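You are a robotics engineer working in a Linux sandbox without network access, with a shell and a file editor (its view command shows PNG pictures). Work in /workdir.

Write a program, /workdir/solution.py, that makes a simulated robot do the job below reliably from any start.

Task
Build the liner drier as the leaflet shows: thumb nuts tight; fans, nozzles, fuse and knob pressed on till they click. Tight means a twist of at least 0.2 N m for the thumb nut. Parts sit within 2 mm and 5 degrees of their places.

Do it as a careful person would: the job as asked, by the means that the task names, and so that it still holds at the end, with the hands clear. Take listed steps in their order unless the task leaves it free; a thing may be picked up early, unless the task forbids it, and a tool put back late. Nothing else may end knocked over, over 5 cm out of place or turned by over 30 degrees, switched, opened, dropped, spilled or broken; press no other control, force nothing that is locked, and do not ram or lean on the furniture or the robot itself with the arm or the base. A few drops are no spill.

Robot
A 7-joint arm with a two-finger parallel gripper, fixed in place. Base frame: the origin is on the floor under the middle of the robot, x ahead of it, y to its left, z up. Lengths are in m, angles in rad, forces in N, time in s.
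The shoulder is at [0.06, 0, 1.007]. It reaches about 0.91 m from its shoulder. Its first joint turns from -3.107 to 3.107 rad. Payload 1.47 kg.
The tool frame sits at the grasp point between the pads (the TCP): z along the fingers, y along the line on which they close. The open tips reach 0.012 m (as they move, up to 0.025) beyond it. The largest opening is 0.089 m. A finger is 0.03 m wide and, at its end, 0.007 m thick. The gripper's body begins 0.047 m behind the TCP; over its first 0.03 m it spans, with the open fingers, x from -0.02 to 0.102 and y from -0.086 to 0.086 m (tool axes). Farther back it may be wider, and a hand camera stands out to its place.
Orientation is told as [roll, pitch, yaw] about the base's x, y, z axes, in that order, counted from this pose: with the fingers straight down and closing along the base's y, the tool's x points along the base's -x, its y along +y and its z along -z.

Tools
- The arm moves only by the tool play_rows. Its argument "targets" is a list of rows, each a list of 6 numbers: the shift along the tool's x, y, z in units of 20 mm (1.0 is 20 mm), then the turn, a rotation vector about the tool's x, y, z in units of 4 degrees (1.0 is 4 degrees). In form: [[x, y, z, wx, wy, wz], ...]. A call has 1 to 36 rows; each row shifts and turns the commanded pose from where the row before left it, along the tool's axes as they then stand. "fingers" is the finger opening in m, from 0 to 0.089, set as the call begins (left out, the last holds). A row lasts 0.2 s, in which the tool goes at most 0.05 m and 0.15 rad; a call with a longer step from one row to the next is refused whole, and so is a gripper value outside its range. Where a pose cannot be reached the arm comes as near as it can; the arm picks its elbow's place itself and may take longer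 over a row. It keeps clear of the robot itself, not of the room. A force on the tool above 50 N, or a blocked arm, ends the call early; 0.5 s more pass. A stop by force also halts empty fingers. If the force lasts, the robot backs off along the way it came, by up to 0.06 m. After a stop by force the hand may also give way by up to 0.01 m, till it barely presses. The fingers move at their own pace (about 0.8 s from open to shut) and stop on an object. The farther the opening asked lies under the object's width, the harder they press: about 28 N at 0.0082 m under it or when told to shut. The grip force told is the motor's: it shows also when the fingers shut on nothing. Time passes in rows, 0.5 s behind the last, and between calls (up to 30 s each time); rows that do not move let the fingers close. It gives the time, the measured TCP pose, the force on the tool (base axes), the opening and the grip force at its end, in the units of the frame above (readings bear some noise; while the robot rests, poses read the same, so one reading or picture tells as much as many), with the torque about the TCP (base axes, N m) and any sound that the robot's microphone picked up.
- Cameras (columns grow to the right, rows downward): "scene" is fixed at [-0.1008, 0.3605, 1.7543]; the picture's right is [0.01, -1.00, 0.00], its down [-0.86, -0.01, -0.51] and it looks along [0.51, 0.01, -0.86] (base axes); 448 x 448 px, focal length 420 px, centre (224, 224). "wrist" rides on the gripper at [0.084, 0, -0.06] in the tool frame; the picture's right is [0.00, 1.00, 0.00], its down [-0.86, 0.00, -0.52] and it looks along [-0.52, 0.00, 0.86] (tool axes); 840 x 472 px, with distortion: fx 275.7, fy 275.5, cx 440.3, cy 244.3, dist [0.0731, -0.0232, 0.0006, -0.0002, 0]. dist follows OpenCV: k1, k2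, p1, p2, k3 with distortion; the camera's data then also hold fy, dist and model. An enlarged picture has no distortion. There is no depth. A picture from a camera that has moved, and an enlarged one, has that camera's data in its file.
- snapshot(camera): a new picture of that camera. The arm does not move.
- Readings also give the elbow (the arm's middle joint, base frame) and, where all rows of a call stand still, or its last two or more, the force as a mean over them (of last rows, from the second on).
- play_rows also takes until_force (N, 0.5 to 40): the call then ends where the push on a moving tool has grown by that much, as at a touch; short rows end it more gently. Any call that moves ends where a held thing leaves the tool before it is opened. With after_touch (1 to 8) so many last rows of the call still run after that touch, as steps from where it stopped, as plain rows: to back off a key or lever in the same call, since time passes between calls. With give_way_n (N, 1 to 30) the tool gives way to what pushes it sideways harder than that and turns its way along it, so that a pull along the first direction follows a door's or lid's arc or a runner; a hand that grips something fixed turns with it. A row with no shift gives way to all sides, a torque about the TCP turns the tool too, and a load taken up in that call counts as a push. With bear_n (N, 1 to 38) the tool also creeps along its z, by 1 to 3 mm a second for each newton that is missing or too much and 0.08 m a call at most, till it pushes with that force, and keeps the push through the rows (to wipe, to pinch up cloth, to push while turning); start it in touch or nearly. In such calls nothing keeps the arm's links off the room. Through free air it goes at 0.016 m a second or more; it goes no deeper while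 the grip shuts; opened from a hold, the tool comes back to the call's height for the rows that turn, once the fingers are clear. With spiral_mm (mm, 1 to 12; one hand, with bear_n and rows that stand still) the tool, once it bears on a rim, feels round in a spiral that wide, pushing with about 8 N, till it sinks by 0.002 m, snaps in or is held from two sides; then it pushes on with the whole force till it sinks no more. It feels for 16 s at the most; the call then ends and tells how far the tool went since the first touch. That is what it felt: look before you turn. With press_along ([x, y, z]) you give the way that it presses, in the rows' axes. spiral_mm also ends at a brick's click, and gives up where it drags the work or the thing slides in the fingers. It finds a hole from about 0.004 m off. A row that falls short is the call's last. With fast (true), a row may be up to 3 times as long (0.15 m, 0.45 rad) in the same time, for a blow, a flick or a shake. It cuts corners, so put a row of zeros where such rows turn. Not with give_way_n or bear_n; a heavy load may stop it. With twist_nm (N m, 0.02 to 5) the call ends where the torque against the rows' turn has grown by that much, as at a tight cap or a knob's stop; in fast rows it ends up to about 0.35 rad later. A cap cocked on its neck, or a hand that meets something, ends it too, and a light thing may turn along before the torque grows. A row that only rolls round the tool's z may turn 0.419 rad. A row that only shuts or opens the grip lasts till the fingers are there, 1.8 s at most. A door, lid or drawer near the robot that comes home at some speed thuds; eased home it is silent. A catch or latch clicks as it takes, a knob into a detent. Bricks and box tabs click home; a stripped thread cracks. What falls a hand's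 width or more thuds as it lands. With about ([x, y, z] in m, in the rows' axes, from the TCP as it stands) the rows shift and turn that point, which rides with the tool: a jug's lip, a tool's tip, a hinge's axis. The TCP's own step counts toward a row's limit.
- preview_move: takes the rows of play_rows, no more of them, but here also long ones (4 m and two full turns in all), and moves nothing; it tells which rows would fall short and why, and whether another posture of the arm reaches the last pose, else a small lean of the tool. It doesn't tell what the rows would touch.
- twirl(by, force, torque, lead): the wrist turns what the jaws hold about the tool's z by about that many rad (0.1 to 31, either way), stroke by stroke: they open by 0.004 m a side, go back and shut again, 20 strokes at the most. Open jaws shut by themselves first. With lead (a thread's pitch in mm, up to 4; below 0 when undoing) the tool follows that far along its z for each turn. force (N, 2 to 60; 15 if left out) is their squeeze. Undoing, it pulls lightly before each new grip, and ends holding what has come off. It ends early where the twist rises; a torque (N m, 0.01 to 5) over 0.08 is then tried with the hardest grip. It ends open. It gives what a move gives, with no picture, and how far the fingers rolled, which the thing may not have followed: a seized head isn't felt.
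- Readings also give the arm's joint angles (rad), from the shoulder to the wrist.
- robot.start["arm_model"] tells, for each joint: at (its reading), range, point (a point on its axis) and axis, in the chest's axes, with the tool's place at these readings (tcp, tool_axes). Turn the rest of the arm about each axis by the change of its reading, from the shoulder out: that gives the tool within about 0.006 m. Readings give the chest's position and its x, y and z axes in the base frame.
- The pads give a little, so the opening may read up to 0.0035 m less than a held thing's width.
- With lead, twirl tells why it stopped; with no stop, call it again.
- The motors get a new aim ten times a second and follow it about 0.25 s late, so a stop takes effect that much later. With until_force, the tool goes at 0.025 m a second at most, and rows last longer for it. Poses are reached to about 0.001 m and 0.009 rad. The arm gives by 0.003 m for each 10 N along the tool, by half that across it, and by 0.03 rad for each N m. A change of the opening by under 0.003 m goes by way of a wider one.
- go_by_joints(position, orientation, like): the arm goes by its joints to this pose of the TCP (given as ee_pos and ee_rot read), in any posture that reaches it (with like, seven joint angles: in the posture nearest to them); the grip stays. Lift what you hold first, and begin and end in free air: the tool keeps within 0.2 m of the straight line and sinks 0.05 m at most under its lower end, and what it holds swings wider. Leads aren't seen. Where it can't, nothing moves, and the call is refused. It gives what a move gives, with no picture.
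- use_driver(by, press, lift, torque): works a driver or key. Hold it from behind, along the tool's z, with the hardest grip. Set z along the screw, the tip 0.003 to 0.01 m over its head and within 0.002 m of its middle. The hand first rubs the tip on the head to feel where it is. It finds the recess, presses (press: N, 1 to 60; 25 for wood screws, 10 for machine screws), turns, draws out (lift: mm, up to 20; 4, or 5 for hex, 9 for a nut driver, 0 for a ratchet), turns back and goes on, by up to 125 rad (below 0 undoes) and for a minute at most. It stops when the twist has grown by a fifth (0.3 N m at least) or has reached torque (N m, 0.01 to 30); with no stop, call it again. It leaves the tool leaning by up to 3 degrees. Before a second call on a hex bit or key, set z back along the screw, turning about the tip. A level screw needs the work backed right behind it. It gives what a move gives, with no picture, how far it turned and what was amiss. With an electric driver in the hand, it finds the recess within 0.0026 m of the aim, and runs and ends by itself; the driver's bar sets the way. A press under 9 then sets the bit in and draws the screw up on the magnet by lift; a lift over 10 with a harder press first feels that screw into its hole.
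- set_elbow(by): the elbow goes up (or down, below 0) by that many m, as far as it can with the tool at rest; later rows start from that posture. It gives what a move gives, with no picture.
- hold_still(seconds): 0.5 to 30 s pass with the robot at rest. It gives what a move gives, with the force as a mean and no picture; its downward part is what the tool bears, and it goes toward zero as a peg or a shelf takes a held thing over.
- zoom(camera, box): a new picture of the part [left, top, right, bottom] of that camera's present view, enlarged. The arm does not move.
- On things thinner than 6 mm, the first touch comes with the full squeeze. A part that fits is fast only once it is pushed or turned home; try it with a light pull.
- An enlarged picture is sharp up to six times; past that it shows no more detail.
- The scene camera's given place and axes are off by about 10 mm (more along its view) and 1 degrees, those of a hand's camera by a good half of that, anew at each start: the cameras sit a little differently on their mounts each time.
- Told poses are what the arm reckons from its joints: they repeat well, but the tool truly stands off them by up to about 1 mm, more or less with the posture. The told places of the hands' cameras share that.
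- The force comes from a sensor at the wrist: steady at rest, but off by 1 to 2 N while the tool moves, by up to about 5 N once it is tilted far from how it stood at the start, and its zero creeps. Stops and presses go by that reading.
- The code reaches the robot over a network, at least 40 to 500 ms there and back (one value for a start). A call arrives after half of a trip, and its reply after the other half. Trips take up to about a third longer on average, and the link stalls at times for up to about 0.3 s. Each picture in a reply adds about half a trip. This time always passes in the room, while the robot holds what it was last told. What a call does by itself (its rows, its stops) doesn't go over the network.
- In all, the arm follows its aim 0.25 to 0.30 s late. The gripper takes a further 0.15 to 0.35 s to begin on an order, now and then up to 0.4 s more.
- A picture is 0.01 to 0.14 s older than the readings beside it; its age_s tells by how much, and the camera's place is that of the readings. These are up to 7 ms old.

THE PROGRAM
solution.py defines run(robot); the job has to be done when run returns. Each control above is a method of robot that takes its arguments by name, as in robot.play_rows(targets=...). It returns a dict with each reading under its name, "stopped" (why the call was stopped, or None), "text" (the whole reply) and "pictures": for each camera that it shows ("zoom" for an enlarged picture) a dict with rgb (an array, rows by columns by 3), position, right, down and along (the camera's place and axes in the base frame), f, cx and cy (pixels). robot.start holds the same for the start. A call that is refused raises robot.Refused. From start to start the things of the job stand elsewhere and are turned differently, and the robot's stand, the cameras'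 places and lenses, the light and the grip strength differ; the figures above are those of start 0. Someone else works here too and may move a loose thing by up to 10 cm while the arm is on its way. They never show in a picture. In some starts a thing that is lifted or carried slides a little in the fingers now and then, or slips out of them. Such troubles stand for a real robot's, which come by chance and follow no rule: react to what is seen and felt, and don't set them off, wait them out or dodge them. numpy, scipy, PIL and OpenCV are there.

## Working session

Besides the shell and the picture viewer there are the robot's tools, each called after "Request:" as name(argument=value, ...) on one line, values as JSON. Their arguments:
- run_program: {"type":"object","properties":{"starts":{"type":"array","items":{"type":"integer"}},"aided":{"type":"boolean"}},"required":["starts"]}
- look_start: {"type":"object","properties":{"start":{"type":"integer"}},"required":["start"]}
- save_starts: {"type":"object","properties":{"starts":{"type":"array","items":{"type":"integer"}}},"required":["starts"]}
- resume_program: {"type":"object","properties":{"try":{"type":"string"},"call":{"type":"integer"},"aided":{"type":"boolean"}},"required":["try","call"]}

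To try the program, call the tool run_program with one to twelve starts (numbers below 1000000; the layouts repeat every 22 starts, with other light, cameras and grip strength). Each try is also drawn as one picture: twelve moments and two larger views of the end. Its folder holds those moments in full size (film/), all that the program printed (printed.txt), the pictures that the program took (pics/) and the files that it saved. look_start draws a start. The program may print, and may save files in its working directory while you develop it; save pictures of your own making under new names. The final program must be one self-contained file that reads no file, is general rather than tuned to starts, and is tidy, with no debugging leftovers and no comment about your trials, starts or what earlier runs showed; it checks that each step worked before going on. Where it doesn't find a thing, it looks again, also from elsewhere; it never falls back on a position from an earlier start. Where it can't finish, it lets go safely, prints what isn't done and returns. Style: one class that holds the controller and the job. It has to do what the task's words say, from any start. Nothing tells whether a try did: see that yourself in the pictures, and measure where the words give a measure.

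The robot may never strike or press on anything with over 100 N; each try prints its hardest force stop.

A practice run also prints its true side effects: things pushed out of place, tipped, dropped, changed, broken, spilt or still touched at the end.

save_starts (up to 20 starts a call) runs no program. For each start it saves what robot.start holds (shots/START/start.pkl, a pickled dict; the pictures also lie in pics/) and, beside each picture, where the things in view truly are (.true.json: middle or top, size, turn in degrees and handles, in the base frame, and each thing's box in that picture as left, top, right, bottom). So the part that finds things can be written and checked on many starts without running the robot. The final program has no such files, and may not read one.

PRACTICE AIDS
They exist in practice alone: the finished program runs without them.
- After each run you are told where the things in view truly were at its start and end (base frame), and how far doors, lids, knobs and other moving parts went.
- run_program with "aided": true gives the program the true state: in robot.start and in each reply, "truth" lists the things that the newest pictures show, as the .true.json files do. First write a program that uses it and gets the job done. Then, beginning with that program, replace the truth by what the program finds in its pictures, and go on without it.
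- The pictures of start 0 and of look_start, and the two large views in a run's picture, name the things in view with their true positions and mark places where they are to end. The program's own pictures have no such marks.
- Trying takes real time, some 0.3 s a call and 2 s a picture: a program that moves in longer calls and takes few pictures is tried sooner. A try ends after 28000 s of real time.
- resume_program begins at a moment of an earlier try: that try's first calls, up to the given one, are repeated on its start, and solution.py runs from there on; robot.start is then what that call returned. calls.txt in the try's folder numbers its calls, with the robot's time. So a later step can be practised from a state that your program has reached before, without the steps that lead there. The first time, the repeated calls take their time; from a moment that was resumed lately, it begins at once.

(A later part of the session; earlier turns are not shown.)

View /workdir/v/a.png

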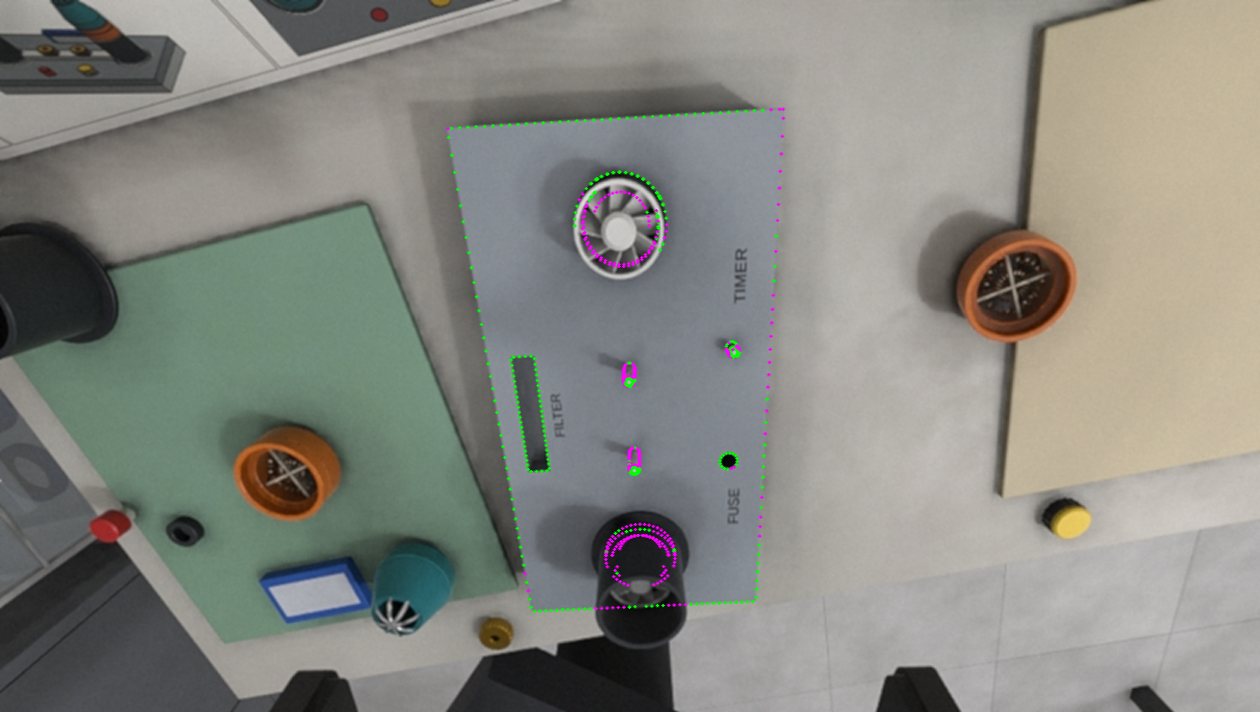

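```bash
cd /workdir && ls && wc -l src/*.py
```

```text
L
S
__pycache__
build.sh
dev.py
hooks.py
hooks2.py
lib0.py
lib1.py
m.py
mont.py
old_job.py
opts.py
pics
rect.py
runs
shots
solution.py
src
src_015
start0
t1.py
t10.py
t11.py
t12.py
t13.py
t14.py
t15.py
t16.py
t17.py
t18.py
t19.py
t2.py
t20.py
t21.py
t22.py
t23.py
t24.py
t25.py
t26.py
t27.py
t28.py
t29.py
t3.py
t30.py
t31.py
t3b.py
t4.py
t5.py
t6.py
t7.py
t8.py
t9.py
v
  177 src/a_geo.py
  102 src/b_models.py
  113 src/c_fit.py
   69 src/d_arm.py
   93 src/e_map.py
  246 src/f_find.py
  265 src/g_plan.py
  628 src/h_job.py
 1693 total
```

```bash
cd /workdir && sed -n 1,520p src/h_job.py
```

```text
# ---------------------------------------------------------------- the job

def step(kind, at, height, entry, finish=None, carrier=None, short=0):
    """One line of the leaflet: the part's seat on the base, how far over it the fit begins (mm), how the part is made
    fast, the kind of part that it goes onto, and how far over its seat the fingers leave it to slide or be screwed on."""
    return Record(kind=kind, seat=pose(np.r_[at, height] * MM), entry=entry * MM, finish=finish, carrier=carrier, short=short * MM)


STEPS = [*[step(MOTOR, (x, 0), -17.7, 17.7, short=7) for x in WELLS],
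         *[step(FAN, (x, 0), 20.3, 12, "click", MOTOR) for x in WELLS],
         *[step(DUCT, (x, 0), 0, 7.8) for x in WELLS],
         step(BAR, (0, 0), 4, 22.2),
         *[step(NUT, (x, 0), 12.8, 13.4, "screw", short=5) for x in STUDS],
         step(KNOB, KNOB_SHAFT, 0.5, 11.6, "click"), step(FUSE, FUSE_HOLE, -16, 16, "click"), step(FILTER, SLOT, -17.7, 17.7),
         *[step(BARREL, (x, 0), 57.5, 8.5, None, DUCT) for x in WELLS],
         *[step(NOZZLE, (x, 0), 85.5, 8.5, "click", BARREL) for x in WELLS]]
SCANS = (np.linspace(-0.43, 0.6, 9), 0.4), (np.linspace(-0.47, 0.68, 12), 0.33)
GIVE = np.array([0.15, 0.15, 0.3]) * MM
NUT_TORQUES, NUT_PITCH = (0.3, 0.25), 1.0
NUT_OPENING, NUT_HOLD = 0.035, 0.0047  # the tips take a nut this far over its underside, so that the fingers pass the ducts
MOVES_PER_STEP = 20


class Builder:
    """The controller and the job. A RuntimeError is a mishap that another attempt may mend; a LookupError ends the job."""

    def __init__(self, robot):
        self.robot, self.fast = robot, False
        self.site = self.maps = self.cast = self.held = self.lost_near = None
        self.loose, self.seated = [], []
        self.note(robot.start)
        self.lens = robot.start["pictures"]["wrist"]
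        self.mount, self.correction = inv(self.tool) @ make_view(self.lens).told, np.eye(4)

    # -------- moving

    def note(self, reply):
        self.tool = pose(reply["ee_pos"], Rotation.from_euler("xyz", reply["ee_rot"]).as_matrix() @ DOWN)
        self.width, self.elbow, self.force = reply["grip_width"], reply["elbow"], np.array(reply["wrist_force"])
        self.fast |= any(sound in str(reply.get("heard")) for sound in ("snap", "click"))
        return reply

    def play(self, path, stride=0.04, **options):
        """Goes through the poses in straight lines, in rows no longer than stride. Tells whether a touch ended that."""
        rows, last = [], self.tool
        for target in path:
            change = np.r_[(target - last)[:3, 3], turn_of(target @ inv(last))]
            count = int(max(norm(change[:3]) / stride, norm(change[3:]) / 0.13) * 0.999) + 1
            for _ in range(count):
                move, last = inv(last) @ nudged(last, change / count), nudged(last, change / count)
                rows.append(np.r_[move[:3, 3] / 0.02, turn_of(move) / rad(4)].tolist())
        for first in range(0, len(rows), 36):
            stopped = self.note(self.robot.play_rows(targets=rows[first:first + 36], **options))["stopped"]
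            self.check_hold()
            if stopped and not options.keys() & {"until_force", "bear_n"}:
                self.regain()
                raise RuntimeError(f"the arm was stopped: {stopped}")
            if stopped:
                return True
        return False

    def settle(self, goal):
        """Takes up the joints' play, to stand as exactly as may be at a pose close by."""
        for _ in range(3):
            if norm((goal - self.tool)[:3, 3]) > 0.0004 or norm(turn_of(goal @ inv(self.tool))) > 0.01:
                self.play([goal], 0.005)

    def set_fingers(self, opening):
        self.note(self.robot.play_rows(targets=[[0] * 6], fingers=min(opening, 0.089)))

    def load_points(self):
        """Points on the hand and on what it holds, in the tool's frame."""
        points = skin(finger_blocks(0.089)[:4] + finger_blocks(0.03)[:2] + hand_blocks(0.089), 0.025)
        return np.vstack([points, carry(inv(self.held.grip), skin_of(self.held.kind.form, 0.008))]) if self.held else points

    def travel(self, goal, opening=None):
        """Takes the tool to a pose, over all that is on the bench. Empty fingers go to the opening on the way."""
        goal, options = within_reach(goal), {} if self.held or opening is None else {"fingers": opening}
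        self.play(route(self.maps, self.tool, goal, self.load_points()), **options)
        if posture(self.tool[None]).elbow[0, 2] > self.elbow[2] + 0.012:
            self.note(self.robot.set_elbow(by=0.15))
        if norm((goal - self.tool)[:3, 3]) > 0.01:
            self.regain()
            raise RuntimeError("the arm didn't get where it was sent")

    def check_hold(self):
        if self.held and self.width < 0.5 * self.held.width:
            self.lost_near, self.held = self.held_body()[1][:3, 3], None
            raise RuntimeError("the part has slipped out of the fingers")

    def regain(self):
        """Lifts the tool gently clear of the bench and takes up the posture that the plans count on."""
        if self.tool[2, 3] < 1.0:
            self.play([within_reach(shifted(self.tool, Z * (1.02 - self.tool[2, 3])))], 0.01, until_force=20)
        terms = arm_terms(self.tool)
        home = tool_from([terms[0], 0.42, 1.08, 0, 0, np.clip(terms[5], -1.5, 1.5)])
        try:
            self.note(self.robot.go_by_joints(position=home[:3, 3].tolist(), like=np.array(elbow_up_joints(home)).tolist(),
                                              orientation=Rotation.from_matrix(home[:3, :3] @ DOWN).as_euler("xyz").tolist()))
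        except self.robot.Refused:
            self.note(self.robot.set_elbow(by=0.3))

    # -------- taking pictures

    def look(self, points):
        """An enlarged picture from the hand camera that takes in the points."""
        lens, local = self.lens, carry(inv(self.tool @ self.mount @ self.correction), points)
        flat = np.clip(local[:, :2] / np.maximum(local[:, 2:], 0.01), -1.5, 1.5)
        square = np.sum(flat ** 2, axis=1, keepdims=True)
        pixels = flat * (1 + lens["dist"][0] * square + lens["dist"][1] * square ** 2) * lens["f"] + [lens["cx"], lens["cy"]]
        size = np.array(lens["rgb"].shape[1::-1])
        low, high = np.clip(pixels.min(axis=0), 0, size), np.clip(pixels.max(axis=0), 0, size)
        half = size / 2 * max(np.max((high - low) / size), 1 / 6)
        middle = np.clip((low + high) / 2, half, size - half)
        box = np.rint(np.r_[middle - half, middle + half]).astype(int).tolist()
        view = make_view(self.robot.zoom(camera="wrist", box=box)["pictures"]["zoom"], [(shape(*finger_blocks(self.width)), self.tool)])
        view.camera, view.cast = view.told @ self.correction, self.cast
        return view

    def look_at(self, bodies, margin):
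        points = np.vstack([carry(place, skin_of(form, 0.008)) for form, place in bodies])
        return self.look(np.vstack([points + axis * margin for axis in (X, -X, Y, -Y)]))

    def look_around(self, point, radius):
        return self.look(point + heading(np.arange(12) * np.pi / 6) * radius)

    def viewpoints(self, target, distance, slants):
        """Tool poses that the arm can take and that show the target from this far, and their lines of sight."""
        axes = np.array([tool_from([bearing(target), 1, 0, x, -y, roll])[:3, :3] for y in (-0.3, 0, 0.2, 0.4, 0.6, 0.8)
                         for x in (-0.3, 0, 0.3) for roll in np.linspace(-2.4, 2.4, 17)] * len(slants))
        slants = np.repeat(slants, len(axes) // len(slants))
        sights = axes[:, :, 2] * np.cos(slants)[:, None] - axes[:, :, 0] * np.sin(slants)[:, None]
        tools = np.array([pose(target - distance * sight - frame @ self.mount[:3, 3], frame) for sight, frame in zip(sights, axes)])
        arm = posture(tools)
        good = (arm.spare > 0.015) & (arm.span > 0.27) & (np.abs(arm.roll) < ROLL_LIMIT) & (arm.twist < 0.9) & (arm.bend > 0.3)
        good &= (norm(tools[:, :2, 3] - SHOULDER[:2], axis=1) > 0.24) & (headroom(self.maps.wide, self.maps.bench, tools, self.load_points()) > 0.03)
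        return tools[good], sights[good]

    def effort(self, tools):
        return 0.5 * Rotation.from_matrix(self.tool[:3, :3].T @ tools[:, :3, :3]).magnitude() + angle_between(tools[:, :3, 2], -Z)

    def circle_over(self, target, distance, count):
        """Takes the camera to so many places from which it sees the target, each from another side, and yields at each."""
        (tools, sights), used = self.viewpoints(target, distance, (0.15, 0.35)), []
        for _ in range(count if len(tools) else 0):
            cost = 0.3 * self.effort(tools) + 2 * np.abs(angle_between(sights, -Z) - 0.3 * bool(used))
            choice = (cost + sum(3 * np.maximum(0.45 - angle_between(sights, sight), 0) for sight in used)).argmin()
            used.append(sights[choice])
            self.travel(tools[choice], 0.089)
            yield

    def scan(self, stations, distance):
        """Views from above of the bench's whole length."""
        views, bench = [], self.maps.bench
        for station in stations[::-1] if carry(inv(bench), self.tool[:3, 3])[0] > 0 else stations:
            tools, sights = self.viewpoints(carry(bench, X * station), distance, (0.1, 0.22))
            if len(tools):
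                cost = 2 * angle_between(sights, -Z) - 3 * np.abs(tools[:, :3, 1] @ bench[:3, 1]) + 0.3 * self.effort(tools)
                self.travel(tools[cost.argmin()], 0.089)
                views.append(self.look(carry(bench, X * station + np.array([X * 0.15, -X * 0.15, Y * 0.27, -Y * 0.27]))))
        return views

    # -------- keeping track of things

    def calibrate(self, base, scan):
        """Finds out how the camera sits on the hand, from views of the base with the hand turned four ways."""
        views, self.correction = [], np.eye(4)
        for roll, lean, slant in ((2.2, 0, 0.4), (0.8, 0.45, 0.45), (-0.8, 0, 0.4), (-2.2, 0.3, 0.4)):
            tools, _ = self.viewpoints(base[:3, 3], 0.25, (slant,))
            if len(tools):
                terms = np.array([arm_terms(tool) for tool in tools])
                self.travel(tools[(np.abs(terms[:, 5] - roll) + 2 * norm(terms[:, 3:5] - [0, -lean], axis=1)).argmin()])
                views.append(self.look(carry(base, np.array([[x, y, 0] for x in (-0.125, 0.125) for y in (-0.06, 0.06)]))))
        result = camera_error(views + showing(scan, base, 2), base)
        self.correction = result.error
        for view in scan:
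            view.camera = view.told @ self.correction
        return result

    def survey(self):
        """Finds the bench, the base and the parts."""
        bench = find_bench(make_view(self.robot.start["pictures"]["scene"]))
        if bench is None:
            self.regain()
            bench = find_bench(make_view(self.robot.snapshot(camera="scene")["pictures"]["scene"]))
        if bench is None:
            raise LookupError("the bench with the parts isn't to be seen")
        back = np.arange(MAP_SIZE[1], dtype=np.float32) * CELL + MAP_CORNER[1]
        self.maps = Record(bench=bench, wide=np.tile(np.clip(BENCH_TOP + (back - 0.17) * 2.5, 0.86, 1.1), (MAP_SIZE[0], 1)))
        self.regain()
        for stations, distance in SCANS:
            self.correction = np.eye(4)
            views = self.scan(stations, distance)
            self.cast = np.median([cast_of(view.rgb) for view in views], axis=0)
            for view in views:
                view.cast = self.cast
            base = find_base(views, bench)
            result = base and self.calibrate(base.pose, views)
            if result and result.views >= 3:
                self.site = survey_site(views, bench)
                stand_base(self.site, result.base)
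                self.review(views)
                return self.search()
        raise LookupError("the drier's base isn't to be found")

    def bodies(self, apart_from=None):
        """The loose and the seated parts as (shape, pose)."""
        return [(part.kind.form, part.pose) for part in self.loose if part is not apart_from] + self.built(self.site.base)

    def built(self, base, apart_from=None):
        return [(job.kind.form, base @ job.seat) for job in self.seated if job is not apart_from]

    def remap(self):
        stand_base(self.site, self.site.base, self.built(self.site.base))
        self.maps = obstacles(self.site, self.bodies())

    def missing(self):
        known = [part.kind for part in self.loose + self.seated + [self.held] if part]
        return {kind.name: kind.count - sum(other is kind for other in known) for kind in KINDS}

    def all_found(self):
        return not any(count for name, count in self.missing().items() if name != RING.name)

    def review(self, views, around=None):
        """Strikes off the loose parts that the views show to be gone, and looks in them for all that are missing."""
        site = self.site
        for part in list(self.loose):
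            form, screens = part.kind.form, self.bodies(part) + [(SLAB, site.base), *site.tall]
            clear = [view for view in views if inside(view, project(view, carry(part.pose, skin_of(form, 0.008)))[0]).all()
                     and len(visible_edges(form, part.pose, view, screens)) > 0.4 * len(form.edges)]
            if clear and max(fit(form, part.pose, [view], (1.5, 0.8, 0.5), (0.002,) * 3 + (0.1,) * 3, screens).share for view in clear) < 0.27:
                self.forget(part)
        area = [(-0.5, 0.75), (-0.22, 0.3)] if around is None else [(middle - 0.22, middle + 0.22) for middle in carry(inv(site.bench), around)[:2]]
        if any(self.missing().values()):
            self.loose += find_parts(site, views, self.missing(), self.bodies(), shifted(site.bench, Z * 0.004), *area)
        if not self.all_found() and len(views) > 1:
            self.loose += find_parts(site, views, {**self.missing(), RING.name: 0}, self.bodies(), site.base, (-0.15, 0.15), (-0.085, 0.085))
        self.remap()

    def forget(self, part):
        self.loose = [other for other in self.loose if other is not part]
        self.lost_near = part.pose[:3, 3]

    def search(self):
        """Looks for the missing parts: from three sides where one was last seen, then all over the bench."""
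        if self.lost_near is not None and not self.all_found():
            views, around = [], np.r_[self.lost_near[:2], BENCH_TOP]
            for _ in self.circle_over(around, 0.33, 3):
                views.append(self.look_around(around, 0.17))
                if len(views) > 1:
                    self.review(views, around)
                if self.all_found():
                    break
        for stations, distance in SCANS:
            if not self.all_found():
                self.review(self.scan(stations, distance))
        self.lost_near = None

    def locate(self, part, views):
        """Measures a loose part again, and forgets it if it isn't there. Tells whether it lies about as it was thought to."""
< truncated lines 261-263 >
...udged(part.pose @ middle, np.r_[0, 0, 0, turn_of(lean)]) @ inv(middle)) for lean in leans]
        seen = best_fit(self.site, part.kind, [part.pose] + guesses * (len(views) == 1), views, self.bodies(part) + [(SLAB, self.site.base)], 3)
        points = np.array([form.low, form.high]) * (Z if part.kind.round else 1)
        same = seen.share > 0.3 and norm(carry(seen.pose, points) - carry(part.pose, points), axis=1).max() < 0.006
        if seen.share > 0.3:
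            part.pose, part.share = seen.pose, seen.share
        else:
            self.forget(part)
        if not same:
            self.remap()
        return same

    def held_body(self):
        return self.held.kind.form, self.tool @ inv(self.held.grip)

    def measure_grip(self, view=None):
        """Measures how the held part sits in the fingers, in which it may have slid or swung."""
        held, form, place = self.held, self.held.kind.form, inv(self.held.grip)
        view = view or self.look_at([self.held_body()], 0.012)
        screens = [(screen, inv(self.tool) @ at) for screen, at in view.screens + [(SLAB, self.site.base)] + self.built(self.site.base)]
        view = Record(**{**vars(view), "camera": inv(self.tool) @ view.camera, "screens": screens})
        pads, down = Z * (tip_reach(held.width) - 0.006), -self.tool[2, :3] * [1, 0, 1]
        guesses = [pose(pads + down * slide) @ pose(axes=turn(Y * angle)) @ pose(-pads) @ place
                   for slide in (0, 0.004, 0.008, 0.012, -0.004) for angle in rad([0, -12, 12, -25, 25])]
        hold = np.array([0.001, 0.0005, 0.001, 0.02, 0.03, 0.02]) * (1 if held.exact else 8)
        rough = sorted((fit(form, guess, [view], (2, 1), 2 * hold) for guess in guesses), key=lambda result: -result.share)
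        same, *others = [fit(form, guess, [view], (1, 0.5, 0.25, 0.15), hold) for guess in [place] + [result.pose for result in rough[:3]]]
        best = max(others, key=lambda result: result.share)
        seen = best if best.share > 1.15 * same.share else same
        held.grip = inv(seen.pose)
        return seen

    def measure_base(self, views):
        """The base's pose as the views show it. If it has been moved, the maps follow."""
        screens = self.bodies() + ([self.held_body()] if self.held else [])
        seen = fit(BASE, self.site.base, views, (2, 1, 0.5, 0.25), (0.01, 0.01, 0.001, 0.004, 0.004, 0.1), screens)
        if seen.share < 0.4:
            self.refind_base()
            raise RuntimeError("the base wasn't where it was thought to be")
        if norm(carry(seen.pose, SLAB.edges[:, :3]) - carry(self.site.base, SLAB.edges[:, :3]), axis=1).max() > 0.003:
            self.site.base = seen.pose
            self.remap()
        return seen.pose

    def refind_base(self):
        middle = self.site.base[:3, 3]
        views = [self.look_around(middle, 0.25) for _ in self.circle_over(middle, 0.38, 3)]
        seen = find_base(views, self.site.bench, self.built)
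        if not seen:
            raise LookupError("the drier's base isn't to be found")
        self.site.base = fit(BASE, seen.pose, views, (2, 1, 0.5), screens=self.built(seen.pose)).pose
        self.remap()

    def inspect(self, job, views, guesses):
        """The step's part as the views show it near its seat, with whether it has entered its fit and whether it is home."""
        base = self.measure_base(views)
        screens, hold = self.built(base, job) + [(SLAB, base)], (0.001, 0.001, 0.005, 0.05, 0.05, 0.05)
        fits = [fit(job.kind.form, base @ guess, views, (3, 1.5, 0.8, 0.4, 0.2), hold, screens) for guess in guesses]
        seen = max(fits, key=lambda result: result.share * (1.15 if result is fits[0] else 1))
        error, share = inv(base @ job.seat) @ seen.pose, seen.share * colour_match(job.kind, seen.pose, views, screens)
        lean, aside, height = angle_between(error[:3, 2], Z), norm(error[:2, 3]), error[2, 3]
        return Record(kind=job.kind, pose=seen.pose, share=share, home=share > 0.35 and max(aside, abs(height)) < 0.0025 and lean < rad(5),
                      entered=share > 0.35 and aside < 0.003 and height < job.entry - 0.002 and lean < rad(9))

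    def check_seat(self, job):
        """Looks whether the step's part sits in its place: from where the hand is, and then from two more sides."""
        def pictures():
            return [self.look_at([(SLAB, self.site.base)], 0.005), self.look_at([(job.kind.form, self.site.base @ job.seat)], 0.015)]

        seen = self.inspect(job, pictures(), [job.seat])
        if not seen.home:
            views = [view for _ in self.circle_over(carry(self.site.base, job.seat[:3, 3]), 0.25, 2) for view in pictures()]
            guesses = [shifted(job.seat, Z * job.entry * share) @ pose(axes=lean) for share in (0, 0.5, 1) for lean in tilts([0, 12], 18)]
            seen = self.inspect(job, views, guesses)
        return seen

    # -------- handling loose parts

    def plan(self, job):
        """The part to take for this step and the way to move it, or None if none can be gripped where it lies."""
        parts = [part for part in self.loose if part.kind is job.kind]
        maps = [obstacles(self.site, self.bodies(part)) for part in parts]
        seat = self.site.base @ shifted(job.seat, Z * job.short)
        for choices in zip_longest(*[stages(self.site, others, job.kind, part.pose, seat) for part, others in zip(parts, maps)]):
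            plans = [(best_transfer(others, job.kind, part.pose, *choice), part, others) for part, others, choice in zip(parts, maps, choices) if choice]
            plans = [Record(**vars(plan), part=part, maps=others) for plan, part, others in plans if plan]
            if plans:
                return min(plans, key=lambda plan: plan.cost)
        return None

    def approach(self, part, tool, opening):
        """Goes to a pose short of the tool's, and looks whether the part and those round it lie as they did.
        Gives the close view if they do."""
        self.travel(tool @ pose(-Z * 0.11), opening)
        self.review([self.look_around(part.pose[:3, 3], 0.14)], part.pose[:3, 3])
        view = self.lost_near is None and self.look_at([(part.kind.form, part.pose)], 0.012)
        return view and self.locate(part, [view]) and view

    def shove(self, job):
        """Pushes a part with the shut finger tips to where it can be gripped."""
        for part in self.loose:
            plan = part.kind is job.kind and best_shove(self.site, obstacles(self.site, self.bodies(part)), part.kind, part.pose)
            if plan:
                break
        else:
            raise LookupError(f"the {job.kind.name} can't be reached")
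        if self.approach(part, plan.start, 0):
            self.play([shifted(plan.start, Z * 0.03)], 0.025)
            if self.play([plan.start], 0.003, until_force=4):
                self.play([shifted(self.tool, Z * 0.002)])
            self.play([shifted(self.tool, (plan.end - plan.start)[:3, 3])], 0.004, until_force=8)
            self.forget(part)
            self.play([shifted(self.tool, Z * 0.003 - plan.way * 0.005), shifted(self.tool, Z * HOVER - plan.way * 0.005)], 0.015)

    def pick(self, plan):
        """Takes the part up as planned, unless what it sees on the way calls for another plan."""
        part, variant = plan.part, inv(plan.part.pose) @ plan.start

        def grasp():
            """The planned grip on the part as it now shows, raised or drawn in a little if it has to be."""
            tool = part.pose @ variant @ plan.grip
            tools = np.array([shifted(tool, Z * up - heading(bearing(tool[:3, 3])) * back)
                              for back in (0, 0.0015, 0.003) for up in (0, 0.001, 0.002)])
            return next(iter(tools[np.isfinite(strain(plan.maps, pose(Z * 0.0005) @ tools, plan.width, plan.opening))]), None)

        view = self.approach(part, plan.start @ plan.grip, plan.opening)
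        if not view or grasp() is None:
            return
        self.play([grasp() @ pose(-Z * HOVER)], 0.025)
        tool = grasp() if self.locate(part, [view, self.look_at([(part.kind.form, part.pose)], 0.012)]) else None
        if tool is None:
            return
        touched = self.play([tool @ pose(-Z * 0.004)], 0.005, until_force=5) or self.play([tool], 0.001, until_force=5)
        self.forget(part)
        if not touched or norm((tool - self.tool)[:3, 3]) < 0.002:
            self.set_fingers(0)
        if abs(self.width - plan.width + 0.001) > (0.008 if plan.loose else 0.0035):
            self.set_fingers(plan.opening)
            self.withdraw()
            raise RuntimeError("the fingers didn't close on the part")
        offset = inv(part.pose @ variant @ plan.grip) @ self.tool
        offset[1, 3] = 0
        self.held = Record(kind=part.kind, grip=plan.grip @ offset, width=plan.width, exact=not plan.loose, tries=0)
        self.maps, self.lost_near = plan.maps, None
        self.play([shifted(self.tool, Z * 0.01), shifted(self.tool, Z * HOVER)], 0.015)
        self.measure_grip()

    def choose_goal(self, job, seat_too):
        """The best goal for the part as it is now held, and whether that is its seat."""
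        held, seat = self.held, self.site.base @ shifted(job.seat, Z * job.short)
        for goals, _ in islice(stages(self.site, self.maps, held.kind, self.held_body()[1], seat), 0 if seat_too else 1, None):
            for lift in (0.001,) if goals.final else (0.001, 0.005):
                costs, ends = best_goals(self.maps, Record(**{**vars(goals), "poses": pose(Z * lift) @ goals.poses}), held.grip[None], held.width)
                if np.isfinite(costs[0]):
                    return shifted(ends[0], -Z * 0.001), goals.final
        spot = next(iter(free_spots(self.site, self.maps, 1)), self.tool[:3, 3])
        place = turn(Z * (bearing(spot) - bearing(self.tool[:3, 3]))) @ self.held_body()[1][:3, :3]
        return rested(self.site, held.kind.form, pose(spot - place @ held.kind.form.middle, place)), False

    def unload(self, idle):
        """Backs off till the arm no longer presses."""
        for _ in range(2):
            push = (self.force - idle) @ self.tool[:3, :3]
            if norm(push) > 2.5:
                self.play([self.tool @ pose(push * GIVE)])

    def let_go(self):
        opening, self.held = max(self.width, self.held.width) + 2 * FINGER_GAP, None
        for _ in range(3):
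            if self.width < min(opening, 0.089) - 0.003:
                self.set_fingers(opening)

    def withdraw(self):
        self.play([self.tool @ pose(-Z * 0.01), self.tool @ pose(-Z * HOVER)], 0.015)

    def put_down(self, goal):
        """Sets the held part down on the bench."""
        held = self.held
        self.travel(shifted(goal, Z * 0.03) @ held.grip)
        self.measure_grip()
        tool, idle = goal @ held.grip, self.force
        if norm(turn_of(tool @ inv(self.tool))) > 0.3:
            raise RuntimeError("the part has swung in the fingers")
        if not self.play([shifted(tool, Z * 0.004)], 0.004, until_force=4):
            self.play([shifted(tool, -Z * 0.001)], 0.001, until_force=3)
        self.unload(idle)
        self.loose.append(Record(kind=held.kind, pose=rested(self.site, held.kind.form, squared(held.kind, self.held_body()[1]))))
        self.let_go()
        self.remap()
        self.withdraw()

    # -------- building parts in

    def line_up(self, job, local):
        """Looks at the held part and at its goal on the base, and gives the goal's pose as it shows from here."""
        form, base = self.held.kind.form, self.site.base
        views = [self.look_at([(SLAB, base)], 0.005), self.look_at([self.held_body(), (form, shifted(base @ local, Z * (job.entry - job.short)))], 0.008)]
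        self.measure_grip(views[1])
        base = self.measure_base(views)
        goal = base @ local
        for other in self.seated:
            if other.kind is job.carrier and norm((other.seat - local)[:2, 3]) < 0.01:
                seen = fit(other.kind.form, base @ other.seat, views, (1, 0.5, 0.25), (0.001, 0.001, 1e-4, 0.003, 0.003, 0.01), [self.held_body(), (SLAB, base)])
                goal = shifted(goal, (seen.pose[:3, 3] - goal[:3, 3]) * [1, 1, 0])
        return goal

    def press(self, force, **options):
        """Bears straight down with this force."""
        self.play([self.tool] * 8, bear_n=force, press_along=(-self.tool[2, :3]).tolist(), **options)

    def insert(self, job, goal):
        """Brings the held part into its fit, and presses it if it is to click. Tells whether it is in far enough to be let go."""
        held, local, entry = self.held, inv(self.site.base) @ goal, job.entry - job.short
        clear = max(entry + 0.02, 0.012 - headroom(self.maps.near, self.site.bench, goal[None], skin_of(held.kind.form, 0.004))[0])
        held.tries, self.fast = held.tries + 1, False
        self.travel(shifted(goal, Z * clear) @ held.grip)
        goal = self.line_up(job, local)
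        tool = goal @ held.grip
        if norm(turn_of(tool @ inv(self.tool))) > 0.1 or np.isinf(strain(self.maps, shifted(tool, Z * 0.002)[None], held.width, round(held.width + 2 * FINGER_GAP, 3))[0]):
            return False

        def gap():
            return (self.held_body()[1] - goal)[2, 3]

        self.play([shifted(tool, Z * clear)])
        idle = self.force
        if not self.play([shifted(tool, Z * (entry + 0.002))], 0.004, until_force=4):
            self.settle(shifted(tool, Z * (entry + 0.002)))
            self.play([shifted(tool, -Z * (0 if job.kind is MOTOR else 0.003))], 0.001, until_force=4)
        if abs(gap() - entry) < 0.004:
            self.press(8, spiral_mm=3)
        if gap() > 0.003 and not self.fast:
            self.measure_grip()
        if job.finish == "click" and (self.fast or gap() < entry - 0.003):
            for force in (8, 12, 16):
                self.press(force, give_way_n=2)
                if self.fast:
                    break
        self.unload(idle)
        if self.fast or gap() < max(0.003, entry - 0.008):
            return True
        self.play([shifted(self.tool, Z * (max(entry - gap(), 0) + 0.005))], 0.005)
        return False

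    def come_over(self, point, opening):
        """Takes the upright hand to where its finger tips stand a little over the point. Gives the pose that has them at it."""
        terms = arm_terms(pose(point + Z * tip_reach(opening), DOWN))
        tools = np.array([tool_from([*terms[:3], 0, 0, roll]) for roll in np.linspace(-2.4, 2.4, 17)])
        tool = tools[(np.minimum(strain(self.maps, tools, opening, opening), 9) + 0.1 * self.effort(tools)).argmin()]
        self.travel(shifted(tool, Z * 0.03), opening)
        return tool

    def screw(self, torque):
        """Turns the nut between the fingers till it is tight."""
        for _ in range(6):
            stopped = self.note(self.robot.twirl(by=30, force=15, torque=torque, lead=NUT_PITCH))["stopped"]
            if stopped:
                break
```

```bash
cd /workdir && sed -n 259,265p src/h_job.py; echo ......; sed -n 515,628p src/h_job.py; cat hooks.py; cat hooks2.py
```

```text
    def locate(self, part, views):
        """Measures a loose part again, and forgets it if it isn't there. Tells whether it lies about as it was thought to."""
        form, middle = part.kind.form, pose(part.kind.form.middle)
        leans = tilts([15, 30], 30) if part.kind.round else [turn(part.pose[:3, 0] * angle) for angle in rad([-25, -12, 12, 25])]
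        guesses = [rested(self.site, form, nudged(part.pose @ middle, np.r_[0, 0, 0, turn_of(lean)]) @ inv(middle)) for lean in leans]
        seen = best_fit(self.site, part.kind, [part.pose] + guesses * (len(views) == 1), views, self.bodies(part) + [(SLAB, self.site.base)], 3)
        points = np.array([form.low, form.high]) * (Z if part.kind.round else 1)
......
    def screw(self, torque):
        """Turns the nut between the fingers till it is tight."""
        for _ in range(6):
            stopped = self.note(self.robot.twirl(by=30, force=15, torque=torque, lead=NUT_PITCH))["stopped"]
            if stopped:
                break
        self.fast = "torque asked for" in str(stopped)
        if self.width < NUT_OPENING - 0.003:
            self.set_fingers(NUT_OPENING)

    def make_fast(self, job, place):
        """For a part that sits in its fit but isn't fast: screws it on once more, or presses it home with the shut finger tips."""
        if job.finish == "screw":
            self.play([self.come_over(place[:3, 3] + Z * NUT_HOLD, NUT_OPENING)], 0.004, until_force=4)
            self.screw(NUT_TORQUES[1])
        else:
            tool, idle = self.come_over(place[:3, 3] + Z * job.kind.form.high[2], 0), self.force
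            self.play([shifted(tool, -Z * 0.003)], 0.002, until_force=4)
            for force in (12, 20, 28):
                if not self.fast:
                    self.press(force)
            self.unload(idle)
        self.withdraw()

    def finish(self, job):
        """Deals with a part that has left the fingers at its seat, and tells whether the step is done.
        A part that isn't home and can't be made fast counts as loose again."""
        for chance in (True, True, False):
            seen = self.check_seat(job)
            if seen.home and (self.fast or not job.finish) or self.fast and job.finish == "click":
                self.seated.append(job)
                self.lost_near = None
                self.remap()
                return True
            if not (chance and job.finish and seen.entered):
                break
            self.make_fast(job, seen.pose)
        if seen.share > 0.4:
            self.loose.append(seen)
            self.lost_near = None
        self.remap()
        return False

    def attempt(self, job):
        """One move toward getting a step done. Tells whether it is done."""
        if not self.held:
            at_seat = self.lost_near is not None and norm((self.lost_near - carry(self.site.base, job.seat[:3, 3]))[:2]) < 0.015
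            if at_seat and self.missing()[job.kind.name] and self.finish(job):
                return True
            if self.lost_near is not None:
                self.search()
            if not any(part.kind is job.kind for part in self.loose):
                raise LookupError(f"no {job.kind.name} is to be found")
            self.fast, plan = False, self.plan(job)
            if plan:
                self.pick(plan)
            else:
                self.shove(job)
        if not self.held:
            return False
        goal, final = self.choose_goal(job, self.held.tries < 3)
        if not final:
            self.put_down(goal)
        if not final or not self.insert(job, goal):
            return False
        self.lost_near = self.held_body()[1][:3, 3]
        self.let_go()
        if job.finish == "screw":
            self.settle(pose(self.lost_near + Z * (NUT_HOLD + tip_reach(NUT_OPENING)), swing(self.tool[:3, 2], -Z) @ self.tool[:3, :3]))
            self.screw(NUT_TORQUES[0])
        self.withdraw()
        return self.finish(job)

    def do(self, job):
        for _ in range(MOVES_PER_STEP):
            try:
                if self.attempt(job):
                    return
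            except (RuntimeError, self.robot.Refused) as mishap:
                print(f"{job.kind.name}: {mishap}")
        raise LookupError(f"the {job.kind.name} wouldn't go into its place")

    def out_of_place(self):
        """The steps whose parts can be seen and no longer sit in their places."""
        middle = self.site.base[:3, 3]
        views = [self.look_at(self.built(self.site.base) + [(SLAB, self.site.base)], 0.005) for _ in self.circle_over(middle, 0.3, 2)]
        return [job for job in self.seated if job.kind not in (MOTOR, FAN) and not self.inspect(job, views, [job.seat]).home]

    def stand_clear(self, job):
        """Sets down what is still in the fingers, and lifts the hand away from the work."""
        for _ in range(3):
            try:
                if self.held:
                    self.put_down(self.choose_goal(job, False)[0])
                return self.regain()
            except (RuntimeError, self.robot.Refused) as mishap:
                print(f"standing clear: {mishap}")

    def build(self):
        job, amiss = None, []
        try:
            self.survey()
            for job in STEPS:
                self.do(job)
            amiss = self.out_of_place()
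        except (LookupError, RuntimeError, self.robot.Refused) as trouble:
            print(f"Stopped: {trouble}.")
        self.stand_clear(job)
        undone = [job.kind.name for job in amiss + STEPS[len(self.seated):]]
        print(f"Not in place: {', '.join(undone)}." if undone else "The liner drier is built.")


def run(robot):
    Builder(robot).build()


# ======== DEV HOOKS
import pickle, time, os, sys
from PIL import Image
np.set_printoptions(precision=2, suppress=True, linewidth=200)
exec(open('/workdir/opts.py').read())
def mm(v): return (np.array(v) * 1000).round(2)
_print = print
def print(*a):
    _print(*a); say('!!', *a)
class Proxy:
    def __init__(s, r, n=0): s.r, s.n, s.start, s.Refused = r, n, r.start, r.Refused
    def __getattr__(s, name):
        def call(**k):
            s.n += 1
            rep = getattr(s.r, name)(**k)
            if name not in ('zoom', 'snapshot'):
                extra = {a: b for a, b in rep.items() if a not in ('stopped', 'text', 'time_s', 'ee_pos', 'ee_rot', 'wrist_force', 'wrist_torque', 'grip_width', 'grasp_force', 'joint angles', 'elbow', 'chest position', 'chest axes', 'pictures', 'truth', 'mean force', *[a for a in rep if a.startswith(('stopped in', 'hardest press', 'stops so far', 'the tool went'))], "joints allow a turn about the tool's z of")}
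                opts = ' '.join('%s=%.3g' % (a, b) for a, b in k.items() if np.isscalar(b))
                loose = [l for l in rep['text'].split('\n') if l.split(':')[0] not in rep and not l.startswith('stopped') and l.strip()]
                key = name == 'twirl' or 'bear_n' in k or (extra and name != 'set_elbow') or rep['stopped'] or loose
                line = '#%d %s %s n%d p%s F%s w%.1f' % (s.n, name[:5], opts, len(k.get('targets', ())), mm(rep['ee_pos']).round(1), np.array(rep['wrist_force']), rep['grip_width'] * 1000)
                if key: line += ' mF%s |%s|%s|%s' % (rep.get('mean force', ''), (rep['stopped'] or '').split('; the comm')[0].replace('stopped in ', '').replace('the force on the tool changed by as much as was asked', 'touch'), extra or '', loose or '')
                if key and not (name == 'play_rows' and 'until_force' in k and 'heard' not in rep and 'touch' in line): LOG.write(squeeze(line) + '\n'); LOG.flush()
                FULL.write(squeeze(line) + ' t%.1f T%s q%s\n' % (rep['time_s'], np.array(rep['wrist_torque']), np.array(rep['joint angles']))); FULL.flush()
            return rep
        return call
LOG, FULL = open('log.txt', 'w'), open('full.txt', 'w')
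import re
def squeeze(t): return re.sub(r'\|+$', '', re.sub(r'\[ +', '[', re.sub(r' +', ' ', t))).replace('it sank and bears again, or is held from two sides', 'sank')
def say(*a):
    t = squeeze(' '.join(map(str, a)))
    LOG.write(t + '\n'); LOG.flush(); FULL.write('   ' + t + '\n')
def rel(a, b):
    d = inv(a) @ b
    return '%s %s' % (mm(d[:3, 3]), np.degrees(turn_of(d)).round(1))
def wrap_method(name, before=None, after=None):
    f = getattr(Builder, name)
    def g(self, *a, **k):
        c = before(self, *a, **k) if before else None
        r = f(self, *a, **k)
        if after: after(self, r, c, *a, **k)
        return r
    setattr(Builder, name, g)
def overlay(self, view, bodies, tag):
    im = view.rgb.copy()
    for form, place in bodies:
        e = visible_edges(form, place, view)
        for p in project(view, carry(place, e[:, :3]))[0]: cv2.circle(im, (int(p[0] * 16), int(p[1] * 16)), 20, (255, 0, 255), -1, cv2.LINE_AA, 4)
    Image.fromarray(im).save('o%04d_%s.jpg' % (self.robot.n, tag), quality=88)
exec(open('/workdir/hooks2.py').read())
KN = {k.name: k for k in KINDS}
def freeze(self, i):
    st = dict(tall=[p for f, p in self.site.tall], i=i, n=self.robot.n, lens=self.lens, mount=self.mount, correction=self.correction, cast=self.cast,
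              site=(self.site.bench, self.site.bare_floor.astype(np.float16) * 0 if 0 else self.site.bare_floor, self.site.bare_fixed, self.site.base),
              loose=[(p.kind.name, p.pose) for p in self.loose], seated=len(self.seated))
    import gzip
    pickle.dump(st, gzip.open('state%02d.pkl' % i, 'wb', 1))
def thaw(robot, path):
    import gzip
    st = pickle.load(gzip.open(path))
    robot.start = dict(robot.start, pictures=dict(wrist=st['lens']))
    if 'ee_pos' not in robot.start: robot.start.update(robot.r.hold_still(seconds=0.5), pictures=dict(wrist=st['lens'])); robot.n += 1
    b = Builder(robot); b.mount, b.correction, b.cast = st['mount'], st['correction'], st['cast']
    b.site = Record(bench=st['site'][0], bare_floor=st['site'][1], bare_fixed=st['site'][2]); stand_base(b.site, st['site'][3]); b.site.tall = [(f, p) for (f, _), p in zip((LEAFLET, POLISHER), st.get('tall', []))]
    b.loose = [Record(kind=KN[k], pose=p, share=0) for k, p in st['loose']]; b.seated = STEPS[:st['i']]
    b.remap(); robot.n += st['n']
    return b, st['i']
def _do_before(self, job):
    i = [j is job for j in STEPS].index(True)
    if i >= STOP: raise SystemExit_()
    freeze(self, i); say('=== step', i, job.kind.name, 'call', self.robot.n, 'cpu %.0f' % time.process_time())
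class SystemExit_(BaseException): pass
wrap_method('do', _do_before)
def run(robot):
    robot = Proxy(robot)
    try:
        if RESUME:
            b, i = thaw(robot, RESUME)
            b.survey = lambda: None
            do = b.do; b.do = lambda j: None if any(j is k for k in STEPS[:i]) else do(j)
            b.build()
        else:
            Builder(robot).build()
    except SystemExit_:
        pass
    say('end cpu %.0f' % time.process_time())
wrap_method('calibrate', None, lambda s, r, c, *a: say('cal', rel(np.eye(4), r.error), 'views', r.views, 'base', mm(r.base[:3, 3]), r.base[2, :2] * 1000))
wrap_method('survey', None, lambda s, r, c: say('parts', [(p.kind.name[:4], round(float(p.share), 2)) for p in s.loose]))
wrap_method('plan', None, lambda s, p, c, job: say('plan none') if not p else say('plan %.2f' % p.cost, 'final' * p.final, 'loose' * p.loose, 'grip', mm(p.grip[:3, 3]).round(), np.degrees(turn_of(p.grip @ pose(axes=OUTWARD))).round(), 'r%.2f' % arm_terms(p.start @ p.grip)[1], 'lean %d' % np.degrees(angle_between((p.start @ p.grip)[:3, 2], -Z))))
def _loc(s, r, c, part, views):
    say('locate' if r else 'MOVED', 'share %.2f' % getattr(part, 'share', 0), rel(c, part.pose), 'tilt %.1f' % np.degrees(angle_between(part.pose[:3, 2], Z)))
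    overlay(s, views[-1], [(part.kind.form, part.pose)], 'loc')
wrap_method('locate', lambda s, part, views: part.pose, _loc)
_look = Builder.look
def _lk(s, pts):
    s.last_view = _look(s, pts); return s.last_view
Builder.look = _lk
def _mg(s, r, c, *a):
    d, t = mm((r.pose - inv(c))[:3, 3]).round(1), np.degrees(turn_of(r.pose @ c)).round(1)
    say('SLID' if np.abs(d).max() > 2.5 or np.abs(t).max() > 4 or r.share < 0.4 else 'grip', 'share %.2f' % r.share, d, t)
    overlay(s, s.last_view, [(s.held.kind.form, s.tool @ r.pose)], 'grip')
wrap_method('measure_grip', lambda s, *a: s.held.grip, _mg)
def _mb(s, r, c, views):
    say('base', rel(c, r))
wrap_method('measure_base', lambda s, v: s.site.base, _mb)
wrap_method('line_up', None, lambda s, r, c, job, local: say('seat', rel(s.site.base @ local, r), 'tool at seat', mm((r @ s.held.grip)[:3, 3])))
def _ins(s, r, c, job, views, g):
    say('inspect', 'HOME' if r.home else 'NOT', job.kind.name[:4], 'share %.2f' % r.share, rel(s.site.base @ job.seat, r.pose) if not r.home else mm((inv(s.site.base @ job.seat) @ r.pose)[:3, 3]).round(1), 'tilt %.1f' % np.degrees(angle_between(r.pose[:3, 2], Z)))
    overlay(s, views[-1], [(job.kind.form, r.pose)], 'insp')
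wrap_method('inspect', None, _ins)
wrap_method('insert', None, lambda s, r, c, *a: None if r else say('INSERT FAILED at call', s.robot.n))
wrap_method('put_down', None, lambda s, r, c, *a: say('put down', s.robot.n))
wrap_method('shove', None, lambda s, r, c, *a: say('shoved', s.robot.n))
wrap_method('scan', None, lambda s, r, c, *a: say('scan', s.robot.n))
def _rv(s, r, c, *a):
    gone = [p.kind.name for p in c if not any(p is q for q in s.loose)]; new = [(p.kind.name, round(float(p.share), 2), mm(p.pose[:3, 3]).round().tolist(), round(np.degrees(angle_between(p.pose[:3, 2], Z)))) for p in s.loose if not any(p is q for q in c)]
    if c and (gone or new or not s.all_found()):
        say('review', s.robot.n, 'gone', gone, 'new', new, 'missing', [k for k, v in s.missing().items() if v])
        overlay(s, a[0][-1], s.bodies(), 'rev')
wrap_method('review', lambda s, *a: list(s.loose), _rv)
wrap_method('make_fast', lambda s, *a: say('MAKE FAST', s.robot.n))
```

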